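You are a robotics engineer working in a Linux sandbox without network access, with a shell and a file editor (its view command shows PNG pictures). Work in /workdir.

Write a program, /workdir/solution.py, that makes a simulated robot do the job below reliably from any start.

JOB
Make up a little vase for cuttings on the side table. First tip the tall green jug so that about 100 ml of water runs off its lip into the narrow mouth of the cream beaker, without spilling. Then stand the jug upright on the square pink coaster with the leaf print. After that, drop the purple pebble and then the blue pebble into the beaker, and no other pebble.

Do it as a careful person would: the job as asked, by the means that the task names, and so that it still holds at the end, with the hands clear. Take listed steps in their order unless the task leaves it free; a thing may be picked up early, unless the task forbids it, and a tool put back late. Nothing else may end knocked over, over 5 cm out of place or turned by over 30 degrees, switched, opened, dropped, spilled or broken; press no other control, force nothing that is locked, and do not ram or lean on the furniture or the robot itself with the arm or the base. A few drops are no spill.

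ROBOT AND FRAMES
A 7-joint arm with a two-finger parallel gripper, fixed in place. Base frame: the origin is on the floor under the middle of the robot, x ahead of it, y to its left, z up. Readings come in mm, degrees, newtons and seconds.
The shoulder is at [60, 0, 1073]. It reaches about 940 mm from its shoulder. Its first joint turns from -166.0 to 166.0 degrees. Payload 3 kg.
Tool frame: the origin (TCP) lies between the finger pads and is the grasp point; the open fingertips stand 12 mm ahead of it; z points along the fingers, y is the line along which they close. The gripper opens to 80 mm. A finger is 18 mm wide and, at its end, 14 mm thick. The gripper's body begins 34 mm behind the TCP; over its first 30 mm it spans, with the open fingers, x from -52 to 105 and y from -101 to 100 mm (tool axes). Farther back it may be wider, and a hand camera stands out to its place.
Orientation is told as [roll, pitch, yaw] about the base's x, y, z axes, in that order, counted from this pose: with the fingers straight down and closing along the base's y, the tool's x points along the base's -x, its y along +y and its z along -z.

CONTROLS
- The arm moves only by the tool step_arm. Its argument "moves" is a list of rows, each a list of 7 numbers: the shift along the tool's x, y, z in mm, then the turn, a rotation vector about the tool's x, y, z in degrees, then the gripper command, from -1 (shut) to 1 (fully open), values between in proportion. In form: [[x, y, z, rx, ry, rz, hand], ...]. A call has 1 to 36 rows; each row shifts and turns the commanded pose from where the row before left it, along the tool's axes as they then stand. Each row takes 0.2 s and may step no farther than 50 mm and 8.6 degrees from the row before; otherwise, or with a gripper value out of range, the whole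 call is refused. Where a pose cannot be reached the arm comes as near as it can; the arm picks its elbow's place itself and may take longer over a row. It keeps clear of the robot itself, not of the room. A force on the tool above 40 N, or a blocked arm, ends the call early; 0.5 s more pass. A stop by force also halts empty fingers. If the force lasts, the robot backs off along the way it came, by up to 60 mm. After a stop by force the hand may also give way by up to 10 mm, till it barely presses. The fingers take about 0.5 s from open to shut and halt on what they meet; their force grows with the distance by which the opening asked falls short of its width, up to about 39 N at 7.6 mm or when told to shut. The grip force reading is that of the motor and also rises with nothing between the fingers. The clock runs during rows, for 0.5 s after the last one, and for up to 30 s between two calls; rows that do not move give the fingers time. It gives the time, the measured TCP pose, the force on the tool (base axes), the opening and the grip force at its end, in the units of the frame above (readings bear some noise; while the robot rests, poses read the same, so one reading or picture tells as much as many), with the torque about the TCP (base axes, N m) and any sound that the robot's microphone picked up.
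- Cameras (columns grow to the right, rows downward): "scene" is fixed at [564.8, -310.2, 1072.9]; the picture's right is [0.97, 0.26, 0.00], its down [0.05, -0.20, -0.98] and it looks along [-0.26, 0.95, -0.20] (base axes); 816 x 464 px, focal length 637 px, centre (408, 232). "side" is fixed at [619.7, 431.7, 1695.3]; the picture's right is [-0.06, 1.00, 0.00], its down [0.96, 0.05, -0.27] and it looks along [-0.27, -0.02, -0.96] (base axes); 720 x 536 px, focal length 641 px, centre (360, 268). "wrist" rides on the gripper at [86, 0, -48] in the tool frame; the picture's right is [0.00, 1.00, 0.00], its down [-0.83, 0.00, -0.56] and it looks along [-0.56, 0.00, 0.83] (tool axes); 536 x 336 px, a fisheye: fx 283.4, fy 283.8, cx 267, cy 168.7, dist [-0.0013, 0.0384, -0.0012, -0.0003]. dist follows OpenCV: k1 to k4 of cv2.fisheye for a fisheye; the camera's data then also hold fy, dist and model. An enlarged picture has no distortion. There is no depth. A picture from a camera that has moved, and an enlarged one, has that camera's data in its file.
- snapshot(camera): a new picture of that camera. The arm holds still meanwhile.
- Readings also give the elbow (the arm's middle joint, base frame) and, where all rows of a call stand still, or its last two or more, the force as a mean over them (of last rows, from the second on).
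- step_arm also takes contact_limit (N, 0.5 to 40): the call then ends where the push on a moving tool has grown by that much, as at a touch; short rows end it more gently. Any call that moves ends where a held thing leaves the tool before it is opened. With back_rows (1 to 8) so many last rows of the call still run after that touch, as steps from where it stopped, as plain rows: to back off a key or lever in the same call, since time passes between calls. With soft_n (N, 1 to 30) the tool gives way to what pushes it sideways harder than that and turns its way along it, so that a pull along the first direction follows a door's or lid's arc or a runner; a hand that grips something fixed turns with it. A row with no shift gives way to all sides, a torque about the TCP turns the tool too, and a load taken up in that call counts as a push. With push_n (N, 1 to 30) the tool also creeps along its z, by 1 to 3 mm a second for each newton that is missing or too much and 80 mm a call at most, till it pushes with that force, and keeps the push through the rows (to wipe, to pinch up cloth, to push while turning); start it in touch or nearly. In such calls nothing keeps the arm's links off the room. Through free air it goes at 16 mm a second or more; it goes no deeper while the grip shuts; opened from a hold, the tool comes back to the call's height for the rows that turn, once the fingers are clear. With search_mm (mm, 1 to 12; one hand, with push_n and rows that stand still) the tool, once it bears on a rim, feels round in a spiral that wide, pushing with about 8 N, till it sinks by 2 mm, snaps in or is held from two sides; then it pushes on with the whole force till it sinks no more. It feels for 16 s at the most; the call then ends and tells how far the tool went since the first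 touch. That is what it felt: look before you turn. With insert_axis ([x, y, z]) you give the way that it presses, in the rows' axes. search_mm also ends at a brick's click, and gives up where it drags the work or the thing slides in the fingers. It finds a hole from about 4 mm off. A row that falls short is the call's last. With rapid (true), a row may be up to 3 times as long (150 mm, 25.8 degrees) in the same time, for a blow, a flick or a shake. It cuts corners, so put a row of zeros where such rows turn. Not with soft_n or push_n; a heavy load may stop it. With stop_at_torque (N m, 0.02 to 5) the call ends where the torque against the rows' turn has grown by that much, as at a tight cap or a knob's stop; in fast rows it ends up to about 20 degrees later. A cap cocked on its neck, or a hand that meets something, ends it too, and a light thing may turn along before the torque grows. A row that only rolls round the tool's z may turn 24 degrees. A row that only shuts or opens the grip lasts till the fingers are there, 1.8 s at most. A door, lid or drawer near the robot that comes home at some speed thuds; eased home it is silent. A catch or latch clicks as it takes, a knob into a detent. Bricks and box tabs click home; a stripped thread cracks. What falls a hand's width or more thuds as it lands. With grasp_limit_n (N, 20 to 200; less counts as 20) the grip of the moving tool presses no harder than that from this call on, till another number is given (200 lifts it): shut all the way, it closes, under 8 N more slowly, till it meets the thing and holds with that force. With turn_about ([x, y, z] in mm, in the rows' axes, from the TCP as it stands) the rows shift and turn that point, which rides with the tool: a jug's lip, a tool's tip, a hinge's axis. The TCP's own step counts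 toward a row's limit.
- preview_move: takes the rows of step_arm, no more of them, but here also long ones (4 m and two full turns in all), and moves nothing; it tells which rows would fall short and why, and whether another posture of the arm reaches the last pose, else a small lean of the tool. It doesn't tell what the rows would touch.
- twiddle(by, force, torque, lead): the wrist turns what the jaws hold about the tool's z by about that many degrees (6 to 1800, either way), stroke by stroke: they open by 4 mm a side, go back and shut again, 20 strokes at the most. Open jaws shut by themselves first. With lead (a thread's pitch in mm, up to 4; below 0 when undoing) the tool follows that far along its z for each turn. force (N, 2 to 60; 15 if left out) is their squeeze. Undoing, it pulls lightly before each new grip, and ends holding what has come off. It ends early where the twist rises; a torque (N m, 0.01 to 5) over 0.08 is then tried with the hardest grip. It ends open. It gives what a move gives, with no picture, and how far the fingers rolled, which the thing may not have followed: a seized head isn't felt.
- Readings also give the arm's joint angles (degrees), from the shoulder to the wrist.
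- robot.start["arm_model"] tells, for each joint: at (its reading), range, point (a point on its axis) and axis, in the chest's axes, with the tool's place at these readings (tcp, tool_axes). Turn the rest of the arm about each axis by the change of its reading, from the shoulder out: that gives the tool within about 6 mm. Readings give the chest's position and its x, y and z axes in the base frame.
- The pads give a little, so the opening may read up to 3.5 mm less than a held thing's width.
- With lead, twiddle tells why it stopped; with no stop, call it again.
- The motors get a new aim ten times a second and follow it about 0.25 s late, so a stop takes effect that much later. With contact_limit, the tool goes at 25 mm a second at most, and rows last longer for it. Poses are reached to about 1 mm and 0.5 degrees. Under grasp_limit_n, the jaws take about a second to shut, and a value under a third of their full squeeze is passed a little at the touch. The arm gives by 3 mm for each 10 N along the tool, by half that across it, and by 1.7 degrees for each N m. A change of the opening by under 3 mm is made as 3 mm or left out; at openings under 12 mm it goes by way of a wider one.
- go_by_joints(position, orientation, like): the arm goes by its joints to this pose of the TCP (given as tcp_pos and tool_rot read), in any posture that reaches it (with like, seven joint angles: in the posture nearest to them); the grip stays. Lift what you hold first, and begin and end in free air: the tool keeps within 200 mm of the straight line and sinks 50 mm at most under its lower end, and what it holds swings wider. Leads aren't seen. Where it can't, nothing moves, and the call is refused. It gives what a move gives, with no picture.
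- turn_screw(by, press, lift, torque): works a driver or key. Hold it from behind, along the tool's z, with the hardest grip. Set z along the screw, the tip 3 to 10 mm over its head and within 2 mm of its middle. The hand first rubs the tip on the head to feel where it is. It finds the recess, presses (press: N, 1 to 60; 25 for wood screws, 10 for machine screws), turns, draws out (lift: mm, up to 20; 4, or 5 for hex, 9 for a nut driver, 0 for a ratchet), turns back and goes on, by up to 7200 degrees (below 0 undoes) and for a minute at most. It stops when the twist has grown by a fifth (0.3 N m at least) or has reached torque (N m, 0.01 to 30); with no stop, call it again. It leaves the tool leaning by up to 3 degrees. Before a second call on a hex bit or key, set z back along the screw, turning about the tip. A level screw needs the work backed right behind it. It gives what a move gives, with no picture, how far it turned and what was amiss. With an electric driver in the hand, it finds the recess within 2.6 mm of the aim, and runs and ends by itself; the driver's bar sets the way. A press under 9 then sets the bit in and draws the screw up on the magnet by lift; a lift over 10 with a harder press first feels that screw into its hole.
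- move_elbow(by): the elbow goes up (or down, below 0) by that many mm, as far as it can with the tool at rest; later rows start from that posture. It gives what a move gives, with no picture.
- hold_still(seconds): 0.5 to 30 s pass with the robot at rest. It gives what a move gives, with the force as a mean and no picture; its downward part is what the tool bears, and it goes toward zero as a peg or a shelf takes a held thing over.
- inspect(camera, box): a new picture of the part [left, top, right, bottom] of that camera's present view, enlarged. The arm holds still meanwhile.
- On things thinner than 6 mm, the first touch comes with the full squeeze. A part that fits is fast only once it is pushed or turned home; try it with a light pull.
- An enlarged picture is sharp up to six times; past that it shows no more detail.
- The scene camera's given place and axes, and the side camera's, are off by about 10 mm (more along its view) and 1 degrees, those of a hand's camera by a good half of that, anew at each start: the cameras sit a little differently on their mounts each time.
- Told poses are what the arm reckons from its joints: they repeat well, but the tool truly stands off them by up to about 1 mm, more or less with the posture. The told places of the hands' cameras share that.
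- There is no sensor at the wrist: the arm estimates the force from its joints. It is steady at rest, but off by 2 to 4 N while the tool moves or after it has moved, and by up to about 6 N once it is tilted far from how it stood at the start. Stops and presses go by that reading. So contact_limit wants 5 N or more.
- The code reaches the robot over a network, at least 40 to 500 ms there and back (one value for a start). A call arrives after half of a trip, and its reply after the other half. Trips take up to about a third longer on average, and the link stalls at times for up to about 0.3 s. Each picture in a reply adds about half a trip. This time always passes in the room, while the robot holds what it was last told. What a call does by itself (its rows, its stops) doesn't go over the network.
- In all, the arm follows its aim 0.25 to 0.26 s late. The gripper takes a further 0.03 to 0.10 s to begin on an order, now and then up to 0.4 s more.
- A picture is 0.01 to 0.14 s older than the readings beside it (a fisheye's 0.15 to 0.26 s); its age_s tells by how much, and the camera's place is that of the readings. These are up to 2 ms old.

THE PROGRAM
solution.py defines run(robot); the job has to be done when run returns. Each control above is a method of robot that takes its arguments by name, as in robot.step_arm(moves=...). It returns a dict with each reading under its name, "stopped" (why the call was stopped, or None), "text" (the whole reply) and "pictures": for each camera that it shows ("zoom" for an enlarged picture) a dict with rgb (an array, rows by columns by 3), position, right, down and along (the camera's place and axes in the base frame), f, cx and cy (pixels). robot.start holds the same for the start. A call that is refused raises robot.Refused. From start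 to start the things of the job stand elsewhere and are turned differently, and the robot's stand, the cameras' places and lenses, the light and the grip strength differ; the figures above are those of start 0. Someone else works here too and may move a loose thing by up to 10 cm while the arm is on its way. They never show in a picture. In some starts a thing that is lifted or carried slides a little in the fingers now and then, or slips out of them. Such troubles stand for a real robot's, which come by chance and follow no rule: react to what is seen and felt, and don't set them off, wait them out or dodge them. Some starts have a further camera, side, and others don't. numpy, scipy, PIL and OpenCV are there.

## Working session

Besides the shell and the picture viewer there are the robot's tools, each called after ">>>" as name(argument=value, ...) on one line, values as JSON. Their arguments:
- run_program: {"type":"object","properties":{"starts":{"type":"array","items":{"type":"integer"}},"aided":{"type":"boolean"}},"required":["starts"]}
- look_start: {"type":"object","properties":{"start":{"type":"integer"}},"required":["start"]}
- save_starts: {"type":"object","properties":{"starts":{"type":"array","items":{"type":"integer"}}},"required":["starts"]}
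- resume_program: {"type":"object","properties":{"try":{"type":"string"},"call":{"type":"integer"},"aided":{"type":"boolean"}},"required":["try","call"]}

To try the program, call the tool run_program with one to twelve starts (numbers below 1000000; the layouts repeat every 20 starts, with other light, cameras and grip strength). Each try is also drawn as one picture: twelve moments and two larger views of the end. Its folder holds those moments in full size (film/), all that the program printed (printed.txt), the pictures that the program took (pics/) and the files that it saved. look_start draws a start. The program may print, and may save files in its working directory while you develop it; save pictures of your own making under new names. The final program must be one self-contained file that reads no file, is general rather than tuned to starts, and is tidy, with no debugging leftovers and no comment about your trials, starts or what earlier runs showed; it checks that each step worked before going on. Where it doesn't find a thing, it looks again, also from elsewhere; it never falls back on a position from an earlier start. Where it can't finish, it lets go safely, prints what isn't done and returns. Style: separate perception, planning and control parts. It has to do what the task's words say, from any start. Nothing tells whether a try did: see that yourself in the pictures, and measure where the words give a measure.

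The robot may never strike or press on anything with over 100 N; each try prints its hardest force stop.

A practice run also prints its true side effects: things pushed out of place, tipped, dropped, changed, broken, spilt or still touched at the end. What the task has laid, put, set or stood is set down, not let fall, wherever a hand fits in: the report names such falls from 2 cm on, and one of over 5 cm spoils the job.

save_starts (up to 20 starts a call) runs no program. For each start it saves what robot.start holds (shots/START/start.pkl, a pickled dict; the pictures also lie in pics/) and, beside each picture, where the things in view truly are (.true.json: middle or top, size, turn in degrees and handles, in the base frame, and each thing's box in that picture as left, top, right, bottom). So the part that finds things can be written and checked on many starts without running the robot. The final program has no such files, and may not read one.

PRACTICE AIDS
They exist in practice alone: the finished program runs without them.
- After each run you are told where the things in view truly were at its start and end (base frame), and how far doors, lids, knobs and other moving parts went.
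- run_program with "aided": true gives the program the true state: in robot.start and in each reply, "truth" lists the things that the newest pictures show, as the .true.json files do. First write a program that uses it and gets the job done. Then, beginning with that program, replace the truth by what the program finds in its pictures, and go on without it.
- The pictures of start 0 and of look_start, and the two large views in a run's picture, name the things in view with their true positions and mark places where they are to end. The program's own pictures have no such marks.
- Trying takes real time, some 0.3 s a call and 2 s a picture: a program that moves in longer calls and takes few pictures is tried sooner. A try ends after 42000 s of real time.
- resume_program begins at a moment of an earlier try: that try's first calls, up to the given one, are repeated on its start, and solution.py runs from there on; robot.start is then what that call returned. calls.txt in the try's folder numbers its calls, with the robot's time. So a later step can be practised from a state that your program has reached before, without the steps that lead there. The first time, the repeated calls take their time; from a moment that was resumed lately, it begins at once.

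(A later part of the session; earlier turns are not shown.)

View /workdir/tmp/m.png

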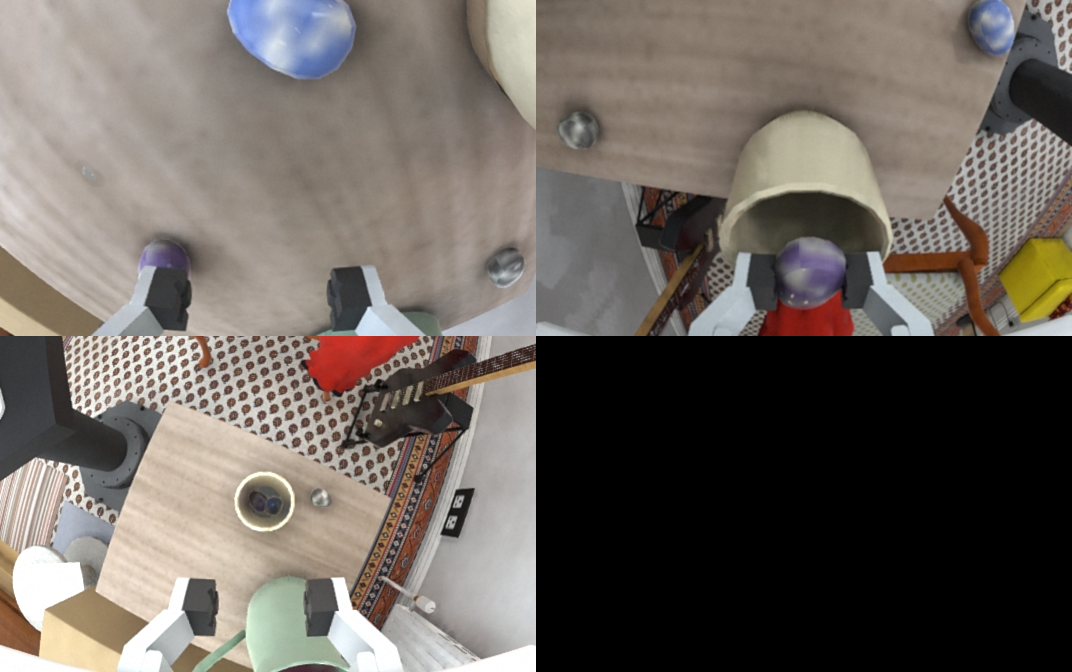

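```bash
cd /workdir && wc -l dev/parts/*.py && cat dev/parts/a_base.py && cat dev/parts/b_perception.py | head -330
```

```text
  130 dev/parts/a_base.py
  443 dev/parts/b_perception.py
  362 dev/parts/c_planning.py
  112 dev/parts/d_control.py
  454 dev/parts/e_job.py
   42 dev/parts/z_dev.py
 1543 total
"""Pour 100 ml from the jug into the beaker, stand the jug on the coaster, drop in two pebbles.

Lengths are in mm, angles in degrees, and poses are 4 x 4 matrices in the robot's base frame.
"""
from contextlib import suppress

import cv2
import numpy as np
from scipy.ndimage import gaussian_filter1d, map_coordinates
from scipy.optimize import brentq
from scipy.spatial.transform import Rotation
from scipy.stats import trim_mean

# ---------------------------------------------------------------------------------------------
# Geometry and the shapes of the things
# ---------------------------------------------------------------------------------------------

AHEAD, LEFT, UP = np.eye(3)
TOOL_DOWN = np.diag([-1.0, 1.0, -1.0])

# The jug's frame: origin in the middle of its foot, x toward the handle. Profiles are (r, z).
JUG_WALL = np.array([[65.0, 0.5], [62.0, 80.5], [44.7, 170.2], [55.0, 230.0]])
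JUG_INSIDE = np.array([[62.4, 3.0], [59.5, 80.5], [42.2, 170.2], [52.5, 230.0]])
JUG_HANDLE = np.array([[70, 197], [96, 191], [105, 183], [111.5, 173], [109, 156], [98, 135], [81, 97]])
HANDLE_RADIUS = 6.3
HANDLE_SLOPE = -27.0
HANDLE_GRIP = np.array([91.1, 0.0, 179.4])
JUG_HEIGHT, JUG_RADIUS, JUG_SIDE_AREA = 230.0, 65.0, 24500.0
LIP = np.array([-55.0, 0.0, JUG_HEIGHT])
TOE = np.array([-JUG_RADIUS, 0.0, 0.0])

BEAKER_HEIGHT, BEAKER_RADIUS, BEAKER_MOUTH = 85.0, 38.0, 32.4
BEAKER_INSIDE = np.array([[24.5, 5.0], [31.0, 14.0], [33.7, 27.0], [33.4, 60.0], [32.4, 85.0]])
COASTER_HEIGHT, COASTER_SIDE = 5.0, 95.0
PEBBLE_SIZE = np.array([36.0, 27.0, 19.0])

TARGET_ML = 100.0


class Trouble(Exception):
    """A step did not work out."""


class FellShort(Trouble):
    """The arm did not get to a pose."""


def unit(v):
    return v / np.linalg.norm(v, axis=-1, keepdims=True)


def heading(degrees):
    a = np.radians(degrees)
    return np.stack([np.cos(a), np.sin(a), np.zeros_like(a)], axis=-1)


def bearing(v):
    return float(np.degrees(np.arctan2(v[1], v[0])))


def wrap(degrees):
    return (degrees + 180.0) % 360.0 - 180.0


def gap(a, b):
    """Distance between two points as seen from above."""
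    return float(np.hypot(a[0] - b[0], a[1] - b[1]))


def spin(vector):
    """Rotation matrix of a rotation vector in degrees."""
    return Rotation.from_rotvec(np.radians(vector)).as_matrix()


def spin_vector(matrix):
    return np.degrees(Rotation.from_matrix(matrix).as_rotvec())


def axes_from(z, x):
    z = unit(z)
    x = unit(x - z * (x @ z))
    return np.column_stack([x, np.cross(z, x), z])


def pose(axes, at, point=np.zeros(3)):
    """The pose with these axes that has its own `point` at the place `at`."""
    result = np.eye(4)
    result[:3, :3], result[:3, 3] = axes, at - axes @ point
    return result


def standing(at, yaw):
    return pose(spin(UP * yaw), at)


def apply(transform, points):
    return points @ transform[:3, :3].T + transform[:3, 3]


def inverse(transform):
    return np.linalg.inv(transform)


def shifted(transform, by):
    return pose(transform[:3, :3], place(transform) + by)


def backed(tool, distance):
    """The tool's pose drawn back along its fingers."""
    return shifted(tool, -distance * tool[:3, 2])


def place(transform):
    return transform[:3, 3]


def yaw_of(transform):
    return bearing(transform[:3, 0])


def tilt_of(transform):
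    return float(np.degrees(np.arccos(np.clip(transform[2, 2], -1, 1))))


def volume(inside, level):
    """The ml that an upright vessel with the profile `inside` holds up to a level."""
    heights = np.linspace(inside[0, 1], level, 50)
    return float(np.pi * np.mean(np.interp(heights, inside[:, 1], inside[:, 0]) ** 2) * (level - inside[0, 1]) / 1000)


# ---------------------------------------------------------------------------------------------
# Perception
# ---------------------------------------------------------------------------------------------

MAP_STEP = 2.0
WOOD_TINT = np.array([0.10, -0.11])  # redness and blueness of the table in white light


class View:
    """A picture and the camera that took it; `camera` is the told pose until it is corrected."""

    def __init__(self, picture, tool=None, cast=(0.0, 0.0)):
        self.rgb = picture["rgb"].astype(np.float32)
        axes = Rotation.from_matrix(np.column_stack([picture[key] for key in ("right", "down", "along")]))
        self.camera = self.told = pose(axes.as_matrix(), np.array(picture["position"], dtype=float))
        self.tool = tool
        self.focal = np.array([picture["f"], picture.get("fy", picture["f"])])
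        self.centre = np.array([picture["cx"], picture["cy"]])
        self.fisheye = np.r_[picture["dist"][::-1], 1.0] if picture.get("model") == "fisheye" else None
        red, green, blue = np.moveaxis(self.rgb, -1, 0)
        self.light = (red + green + blue) / 3
        self.redness = np.log((red + 8) / (green + 8)) - cast[0]
        self.blueness = np.log((blue + 8) / (green + 8)) - cast[1]

    def pixels(self, local):
        """Columns and rows of points in the camera's frame."""
        if self.fisheye is None:
            return self.centre + self.focal * local[..., :2] / np.maximum(local[..., 2:], 1e-3)
        off_axis = np.linalg.norm(local[..., :2], axis=-1, keepdims=True) + 1e-9
        angle = np.arctan2(off_axis, local[..., 2:])
        return self.centre + self.focal * local[..., :2] / off_axis * angle * np.polyval(self.fisheye, angle ** 2)

    def project(self, points):
        return self.pixels(apply(inverse(self.camera), points))

    def read(self, image, pixels):
        """The image's values at these pixels; NaN outside it."""
        return map_coordinates(image.astype(np.float32), [pixels[..., 1], pixels[..., 0]], order=1, cval=np.nan)

    def at(self, image, points):
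        return self.read(image, self.project(points))

    def box(self, point, radius):
        """The part of the picture that shows a ball round a point."""
        half = radius * self.focal[0] / np.linalg.norm(point - place(self.camera))
        corners = np.clip(self.project(point) + [[-half], [half]], 0, self.light.shape[::-1])
        return [int(v) for v in corners.ravel()]


def level_grid(middle, reach):
    """Points on a level square round `middle`: a picture read at them is a map seen from above."""
    steps = np.arange(-reach, reach + 1, MAP_STEP)
    return middle + steps[:, None, None] * LEFT + steps[None, :, None] * AHEAD


def ring(radius, z, count):
    """Points of a level circle, and the directions along it."""
    angles = np.arange(count) * 360.0 / count
    return heading(angles) * radius + UP * z, heading(angles + 90)


def along_path(corners, step):
    """Points along a line of straight pieces, clear of its corners, and the directions along it."""
    points, directions = [], []
    for start, end in zip(corners, corners[1:]):
        count = max(1, int(np.linalg.norm(end - start) / step))
        points.append(start + np.outer((np.arange(count) + 0.5) / count, end - start))
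        directions.append(np.tile(unit(end - start), (count, 1)))
    return np.vstack(points), np.vstack(directions)


class Shape:
    """The looks of a thing, in its own frame.

    `mask(view)` is an image that is high on the thing, `tone(view)` one in which its edge is measured.
    `top()` gives points and outward directions of the level outline, `height` above the table, by which
    it is searched for at the turns `yaws`. `outline(eye)` gives the points of its outline as seen from
    an eye, the directions along it and those outward across it.
    """
    yaws, reaches = [0.0], (5, 3, 2)

    def plausible(self, view, thing):
        return True


class JugShape(Shape):
    name, height = "green jug", JUG_HEIGHT
    handle = np.insert(JUG_HANDLE, 1, 0.0, axis=1)

    def mask(self, view):
        return np.clip((-0.02 - view.redness) / 0.06, 0, 1)

    def tone(self, view):
        return view.rgb[..., 1] - view.rgb[..., 0]

    def top(self):
        points, _ = ring(JUG_WALL[-1, 0], 0, 48)
        return points, unit(points)

    def covers(self, eye, points):
        """Whether the jug's body lies on the lines of sight through these points."""
        rays = unit(points - eye)
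        on_ray = points[:, None] + rays[:, None] * np.r_[-250:-20:5, -20:20:0.5, 20:250:5][:, None]
        wall = np.interp(on_ray[..., 2], JUG_WALL[:, 1], JUG_WALL[:, 0], left=-1, right=-1)
        return (np.hypot(on_ray[..., 0], on_ray[..., 1]) < wall).any(axis=1)

    def body_outline(self, eye):
        profile, slopes = along_path(np.insert(JUG_WALL, 1, 0.0, axis=1), 6)
        cosines = (profile[:, 0] + slopes[:, 0] / slopes[:, 2] * (eye[2] - profile[:, 2])) / (gap(eye, UP) + 1e-6)
        grazed = np.abs(cosines) < 0.98
        curves = [ring(radius, z, 72) for radius, z in JUG_WALL[[0, 1, 3]]]
        for side in (-1, 1):
            out = heading(bearing(eye) + side * np.degrees(np.arccos(cosines[grazed])))
            curves.append([out * part[grazed, :1] + UP * part[grazed, 2:] for part in (profile, slopes)])
        points, along = (np.tile(np.vstack(part), (2, 1)) for part in zip(*curves))
        along[len(points) // 2:] *= -1
        across = unit(np.cross(along, points - eye))
        keep = self.covers(eye, points - 1.5 * across) & ~self.covers(eye, points + 0.7 * across)
        return points[keep], along[keep], across[keep]

    def handle_outline(self, eye):
        tube, along = (np.tile(part, (2, 1)) for part in along_path(self.handle, 4))
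        along[len(tube) // 2:] *= -1
        across = unit(np.cross(along, tube - eye))
        beside = unit(tube + (HANDLE_RADIUS + 2) * across - eye)
        keep = np.linalg.norm(np.cross(beside[:, None], tube - eye), axis=-1).min(axis=1) > HANDLE_RADIUS + 1
        keep &= ~self.covers(eye, tube + (HANDLE_RADIUS + 4) * across) & ~self.covers(eye, tube)
        return (tube + HANDLE_RADIUS * across)[keep], along[keep], across[keep]

    def outline(self, eye):
        return tuple(np.vstack(parts) for parts in zip(self.body_outline(eye), self.handle_outline(eye)))

    def handle_seen(self, view, jug):
        """The jug, turned to where the picture shows its handle."""
        tube, mask = along_path(self.handle, 6)[0], cv2.blur(self.mask(view), (5, 5))

        def score(turned):
            hidden = self.covers(apply(inverse(turned), place(view.camera)), tube)
            return np.where(hidden, 0.3, np.nan_to_num(view.at(mask, apply(turned, tube)))).mean()

        return max((standing(place(jug), yaw) for yaw in range(0, 360, 3)), key=score)


class BeakerShape(Shape):
    """Known by the edge between its bright rim and its darker inside."""
    name, height, reaches = "cream beaker", BEAKER_HEIGHT, (4, 3, 2)

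    def mask(self, view):
        return np.log(view.light + 8) * 2.5

    def tone(self, view):
        return 0.4 * view.light

    def top(self):
        points, _ = ring(BEAKER_MOUTH, 0, 48)
        return points, -unit(points)

    def outline(self, eye):
        points, along = ring(BEAKER_MOUTH, BEAKER_HEIGHT, 60)
        return points, along, unit(np.cross(along, points - eye))

    def plausible(self, view, thing):
        rim = apply(thing, ring(BEAKER_MOUTH + 1.5, BEAKER_HEIGHT, 30)[0])
        return np.mean((np.abs(view.at(view.redness, rim) - 0.03) < 0.09) & (view.at(view.blueness, rim) < 0.02)) > 0.5


class CoasterShape(Shape):
    name, height, yaws = "pink coaster", COASTER_HEIGHT, np.arange(0.0, 90.0, 5.0)
    border = along_path(heading(np.arange(45.0, 406.0, 90.0)) * COASTER_SIDE / np.sqrt(2), 7)

    def mask(self, view):
        return np.clip(np.minimum(view.redness - 0.12, view.blueness - 0.02) / 0.06, 0, 1)

    def tone(self, view):
        return (view.rgb[..., 0] + view.rgb[..., 2]) / 2 - view.rgb[..., 1]

    def top(self):
        points, along = self.border
        return points, np.cross(along, UP)

    def outline(self, eye):
        points, along = self.border
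        points = points + UP * self.height
        return points, along, -unit(np.cross(along, points - eye))


class PebbleShape(Shape):
    """`hue` is the sign of the redness that comes with the pebble's blueness, or 0 for one without colour."""
    height, yaws, reaches = PEBBLE_SIZE[2] / 2, np.arange(0.0, 180.0, 15.0), (6, 4, 4)

    def __init__(self, colour, hue):
        self.name, self.hue = colour + " pebble", hue

    def vivid(self, view):
        return ((view.blueness > 0.16) & (view.redness < 0.9 * view.blueness) & (view.light > 60)).astype(np.float32)

    def mask(self, view):
        vivid = self.vivid(view)
        amount, red = (cv2.GaussianBlur(part.astype(np.float32), (0, 0), 7) for part in (vivid, vivid * view.redness))
        if self.hue == 0:
            return np.clip((view.blueness - view.redness + 0.17) / 0.08, 0, 1) * (amount < 0.01)
        return np.clip((view.blueness + 0.06) / 0.15, 0, 1) * (amount > 0.02) * (self.hue * (red - 0.01 * amount) > 0)

    def tone(self, view):
        return 150 * (view.blueness - 0.6 * view.redness * (self.hue <= 0))

    def top(self):
        points, _ = ring(1.0, 0, 32)
        return points * PEBBLE_SIZE / 2, unit(points / PEBBLE_SIZE)

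    def outline(self, eye):
        half, middle = PEBBLE_SIZE / 2, UP * self.height
        axes = axes_from((eye - middle) / half, AHEAD)
        points, along = (part @ axes.T * half for part in ring(1.0, 0, 32))
        return points + middle, unit(along), -unit(np.cross(along, points + middle - eye))

    def plausible(self, view, thing):
        """It has its colour, and there is wood round it."""
        coloured = np.nan_to_num(view.at(self.vivid(view), level_grid(place(thing) + UP * self.height, 10))).mean()
        around = apply(thing, ring(27, 0, 60)[0])
        tints = np.column_stack([view.at(view.redness, around), view.at(view.blueness, around)])
        light = view.at(view.light, around)
        wood = (np.abs(tints - WOOD_TINT) < 0.07).all(axis=1) & (np.abs(light - np.roll(light, 1)) < 0.06 * light)
        return wood.mean() > 0.3 and (self.hue == 0 or coloured > 0.12)


JUG, BEAKER, COASTER = JugShape(), BeakerShape(), CoasterShape()
PURPLE, BLUE, GREY = PebbleShape("purple", 1), PebbleShape("blue", -1), PebbleShape("grey", 0)


def search(view, shape, middle, reach):
    """The pose of a standing shape within `reach` of `middle` whose top fits best, and a score up to 1."""
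    margin = 36
    grid = level_grid(middle + UP * shape.height, reach + margin * MAP_STEP)
    flat = cv2.GaussianBlur(view.at(shape.mask(view), grid), (5, 5), 0.9)
    slopes = np.nan_to_num(np.array(np.gradient(flat))[::-1])
    slopes /= np.hypot(np.linalg.norm(slopes, axis=0), 0.08)
    size, best, best_score = len(grid) - 2 * margin, None, -1.0
    for yaw in shape.yaws:
        points, across = (part @ spin(UP * yaw).T for part in shape.top())
        score = np.zeros((size, size))
        for (column, row), (x, y) in zip(np.rint(points[:, :2] / MAP_STEP).astype(int) + margin, across[:, :2]):
            part = slopes[:, row:row + size, column:column + size]
            score -= (x * part[0] + y * part[1]) / len(points)
        if score.max() > best_score:
            row, column = np.unravel_index(score.argmax(), score.shape)
            best, best_score = standing(grid[row + margin, column + margin] - UP * shape.height, yaw), score.max()
    return best, best_score


def trace(view, shape, seen, reach):
    """Looks for edges within `reach` pixels of a shape's outline; `seen` is its pose in the camera's frame.

    Gives the outline's points that have an edge, for each the plane through the camera in which that
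    edge lies (scaled so that distances from it come in pixels), and how many points were in view.
    """
    points, along, across = shape.outline(place(inverse(seen)))
    rays, along, across = unit(apply(seen, points)), along @ seen[:3, :3].T, across @ seen[:3, :3].T
    steps = np.arange(-reach - 2, reach + 2.1, 0.5)
    pixels = view.pixels(rays[:, None] + across[:, None] * steps[:, None] / view.focal[0])
    tones, masks = (view.read(image, pixels) for image in (shape.tone(view), shape.mask(view)))
    in_view = np.isfinite(tones).all(axis=1)
    fall = -2 * gaussian_filter1d(np.nan_to_num(tones), 1.5, axis=1, order=1)
    fitting = np.clip(-20 * gaussian_filter1d(np.nan_to_num(masks), 2.5, axis=1, order=1), 0, 1)
    index = 3 + (np.clip(fall, 0, 12) * fitting * np.exp(-0.5 * (steps / (reach + 1)) ** 2))[:, 3:-3].argmax(axis=1)
    rows = np.arange(len(points))
    for _ in range(2):
        index = index - 1 + fall[rows[:, None], index[:, None] + [-1, 0, 1]].argmax(axis=1)
    before, peak, after = (fall[rows, index + step] for step in (-1, 0, 1))
    found = in_view & (peak > 2.0) & (peak >= np.maximum(before, after)) & (fitting[rows, index] > 0.3)
    offset = steps[index] + 0.25 * (after - before) / np.maximum(2 * peak - before - after, 1e-6)
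    planes = unit(np.cross(along, rays + across * offset[:, None] / view.focal[0])) * view.focal[0]
    return points[found], planes[found], int(in_view.sum())


def fit(pairs, model, spreads, reaches, first=None):
    """Fits outlines to edges. `pairs` are (view, shape); `model(x)` gives each shape's pose in its camera's frame.

    The unknowns x are expected within `spreads` of zero. The edges are looked for once for each of
    `reaches`, the first time at the poses `first` if they are given. Gives x and, for each pair, the
    share of its outline that lies on an edge.
    """
    x, spreads = np.zeros(len(spreads)), np.array(spreads, dtype=float)

    def misses(values):
        return [(unit(apply(seen, points)) * planes).sum(axis=1)
                for seen, (points, planes, _) in zip(model(values), traces)]

    for reach in reaches:
        traces = [trace(view, shape, seen, reach) for (view, shape), seen in zip(pairs, first or model(x))]
        first, miss = None, np.hstack(misses(x))
        slopes = np.column_stack([np.hstack(misses(x + step)) - miss for step in 0.01 * np.eye(len(x))]) / 0.01
        change = np.zeros(len(x))
        for scale in reach * np.array([4, 1, 0.5, 0.25, 0.25]):
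            weighted = slopes.T / (1 + ((miss + slopes @ change) / scale) ** 2)
            change = -np.linalg.solve(weighted @ slopes + np.diag(spreads ** -2), weighted @ miss + x / spreads ** 2)
        x = x + change
    return x, [(np.abs(miss) < reaches[-1] / 1.4).sum() / max(count, 25) for miss, (_, _, count) in zip(misses(x), traces)]


def moved(thing, x, y, z, turn):
    return standing(place(thing) + [x, y, z], yaw_of(thing) + turn)


def refine(view, shape, thing, rise=0.01, reaches=None):
    """The pose of a standing thing near `thing` that fits the picture, and the share of its outline seen there."""
    x, (share,) = fit([(view, shape)], lambda x: [inverse(view.camera) @ moved(thing, *x)], [10, 10, rise, 5],
                      reaches or shape.reaches)
    return moved(thing, *x), share


def locate(view, shape, near, reach, rises=(0.0,)):
    """A standing thing's pose within `reach` of the point `near`, or None; `rises` are heights to try."""
    thing, score = max((search(view, shape, near + UP * rise, reach) for rise in rises), key=lambda found: found[1])
    if score < 0.35:
        return None
    if shape is JUG:
        thing = JUG.handle_seen(view, thing)
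    thing, share = refine(view, shape, thing, rise=20.0 if len(rises) > 1 else 0.01)
    return thing if share > 0.6 and shape.plausible(view, thing) else None


def spot_jug(view):
    """Roughly where the jug stands, by the size of the largest smooth green patch in a view from the side."""
    smooth = cv2.GaussianBlur(view.light, (0, 0), 1.0)
    grain = cv2.blur(np.abs(cv2.Laplacian(smooth, cv2.CV_32F)) / (smooth + 20), (7, 7))
    grey = (np.abs(view.redness) < 0.2) & (np.abs(view.redness + view.blueness) < 0.1) & (np.abs(view.light - 165) < 70)
    redness, blueness = (cv2.blur(tint - np.median(tint[grey]), (3, 3)) for tint in (view.redness, view.blueness))
    green = (redness < -0.08) & (blueness < -0.02) & (blueness > -0.3)
    count, labels, stats, _ = cv2.connectedComponentsWithStats(
```

```bash
cd /workdir && cat dev/parts/b_perception.py | tail -n +331
```

```text
        cv2.erode((green & (grain < 0.012)).astype(np.uint8), np.ones((11, 11))))
    if count < 2 or stats[1:, cv2.CC_STAT_AREA].max() < 400:
        return None
    seed = (labels == 1 + stats[1:, cv2.CC_STAT_AREA].argmax()).astype(np.uint8)
    rows, columns = np.nonzero(cv2.dilate(seed, np.ones((25, 25))) & green)
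    ray = np.r_[(np.array([columns.mean(), rows.mean()]) - view.centre) / view.focal, 1.0]
    depth = view.focal[0] * np.sqrt(JUG_SIDE_AREA * np.linalg.norm(ray) / len(rows))
    return apply(view.camera, ray * depth) - UP * 0.47 * JUG_HEIGHT


def colour_cast(view, middle):
    """How much redder and bluer than in white light the table looks round a point on it."""
    grid = level_grid(middle, 90)
    tints = np.stack([view.at(view.redness, grid), view.at(view.blueness, grid)], axis=-1).reshape(-1, 2) - WOOD_TINT
    wood = (np.abs(tints) < 0.1).all(axis=1)
    return np.median(tints[wood], axis=0) if wood.mean() > 0.1 else np.zeros(2)


class Mount:
    """How the hand's camera truly sits, compared with what the robot tells.

    `shift` and `turn` are in the tool's axes; `offset` lies between the told places of camera and tool.
    """

    def __init__(self, shift=np.zeros(3), turn=np.zeros(3), offset=np.zeros(3)):
        self.shift, self.turn, self.offset = shift, turn, offset

    def camera(self, view):
        axes = view.tool[:3, :3]
        return pose(spin(axes @ self.turn) @ view.told[:3, :3], place(view.told) - self.offset + axes @ self.shift)


def calibrate(sightings):
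    """Fits the camera's mount, the table's height and the things' poses to sightings (view, shape, pose, key).

    Sightings with the same key show a thing at the same place. Gives the mount, the poses by key, and
    the share of each sighting's outline that agrees.
    """
    views = {sighting[0] for sighting in sightings}
    offset = np.linalg.lstsq(np.vstack([np.hstack([np.eye(3), view.tool[:3, :3]]) for view in views] + [0.3 * np.eye(6)[:3]]),
                             np.hstack([place(view.told) - place(view.tool) for view in views] + [np.zeros(3)]),
                             rcond=None)[0][:3]
    guesses = {key: thing for _, _, thing, key in reversed(sightings)}
    table = np.median([place(thing)[2] for _, _, thing, _ in sightings])

    def unpack(x):
        things = {key: moved(thing, dx, dy, table + x[6] - place(thing)[2], turn)
                  for (key, thing), (dx, dy, turn) in zip(guesses.items(), x[7:].reshape(-1, 3))}
        return Mount(x[:3], x[3:6], offset), things

    def model(x):
        mount, things = unpack(x)
        return [inverse(mount.camera(view)) @ things[key] for view, _, _, key in sightings]

    first = [inverse(view.camera) @ moved(thing, 0, 0, 0, 90 * round((yaw_of(guesses[key]) - yaw_of(thing)) / 90))
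             for view, _, thing, key in sightings]
    x, shares = fit([sighting[:2] for sighting in sightings], model, [8] * 3 + [1] * 3 + [30] + [20, 20, 5] * len(guesses),
                    (3, 4, 2, 2), first)
    return (*unpack(x), shares)


def held_jug(view, held):
    """The jug's pose in the tool's frame, near the pose `held`, and the share of its outline seen there.

    The jug turns about the pinch and slides between the pads, but cannot move across them.
    """
    def slipped(x):
        return pose(spin(x[:3]), x[3:]) @ held

    tool = inverse(view.camera) @ view.tool
    x, (share,) = fit([(view, JUG)], lambda x: [tool @ slipped(x)], [0.7, 0.7, 0.7, 0.5, 0.1, 0.5], (24, 14, 8, 4, 2, 2))
    return slipped(x), share


def wall_edge(view, vessel, inside, image, levels):
    """The height among `levels` at which an image falls most on a vessel's inner wall, and by how much.

    `inside` is the wall's profile. The edge is measured on the far side, where the eye sees it best.
    """
    eye = apply(inverse(vessel), place(view.camera))
    around = heading(bearing(-eye) + np.arange(-40.0, 40.0, 0.5))
    wall = around[:, None] * np.interp(levels, inside[:, 1], inside[:, 0])[:, None] + UP * levels[:, None]
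    tones = view.at(image, apply(vessel, wall))
    for radius, z in inside[-2:]:
        crossing = wall + (eye - wall) * (z - wall[..., 2:]) / (eye[2] - wall[..., 2:])
        tones[(np.hypot(crossing[..., 0], crossing[..., 1]) > radius - 1) & (wall[..., 2] < z)] = np.nan
    step = levels[1] - levels[0]
    strips = tones.reshape(-1, 10, len(levels)).mean(axis=1)
    fall = np.nan_to_num(-gaussian_filter1d(strips, 0.6 / step, axis=1, order=1, mode="nearest") * 1.5 / step)
    overall = gaussian_filter1d(fall.mean(axis=0), 0.6 / step)
    close = fall * (np.abs(levels - levels[overall.argmax()]) < 3)
    clear = close.max(axis=1) >= 0.5 * np.median(close.max(axis=1))
    return trim_mean(levels[close.argmax(axis=1)][clear], 0.2), close.max(axis=1).mean()


def jug_fill(view, jug):
    """The water in the standing jug in ml, from the strip of wet wall above its dark floor, or None."""
    floor, contrast = wall_edge(view, jug, JUG_INSIDE, -np.log(view.light), np.arange(-12.0, 20.0, 0.1))
    surface, wetness = wall_edge(view, jug, JUG_INSIDE, view.blueness, np.arange(floor + 6, floor + 50, 0.1))
    jug_fill.dbg = floor, contrast, surface, wetness
    return volume(JUG_INSIDE, JUG_INSIDE[0, 1] + surface - floor) if min(contrast, 4 * wetness) > 0.03 else None


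def beaker_fill(view, beaker):
    """The water in the beaker in ml, from an enlarged view into it, or None."""
    beaker, share = refine(view, BEAKER, beaker, reaches=(14, 8, 5))
    if share < 0.5:
        return None
    surface, wetness = wall_edge(view, beaker, BEAKER_INSIDE, view.blueness - view.redness, np.arange(10.0, 78.0, 0.1))
    beaker_fill.dbg = surface, wetness
    return volume(BEAKER_INSIDE, surface) if wetness > 0.04 else 0.0
```

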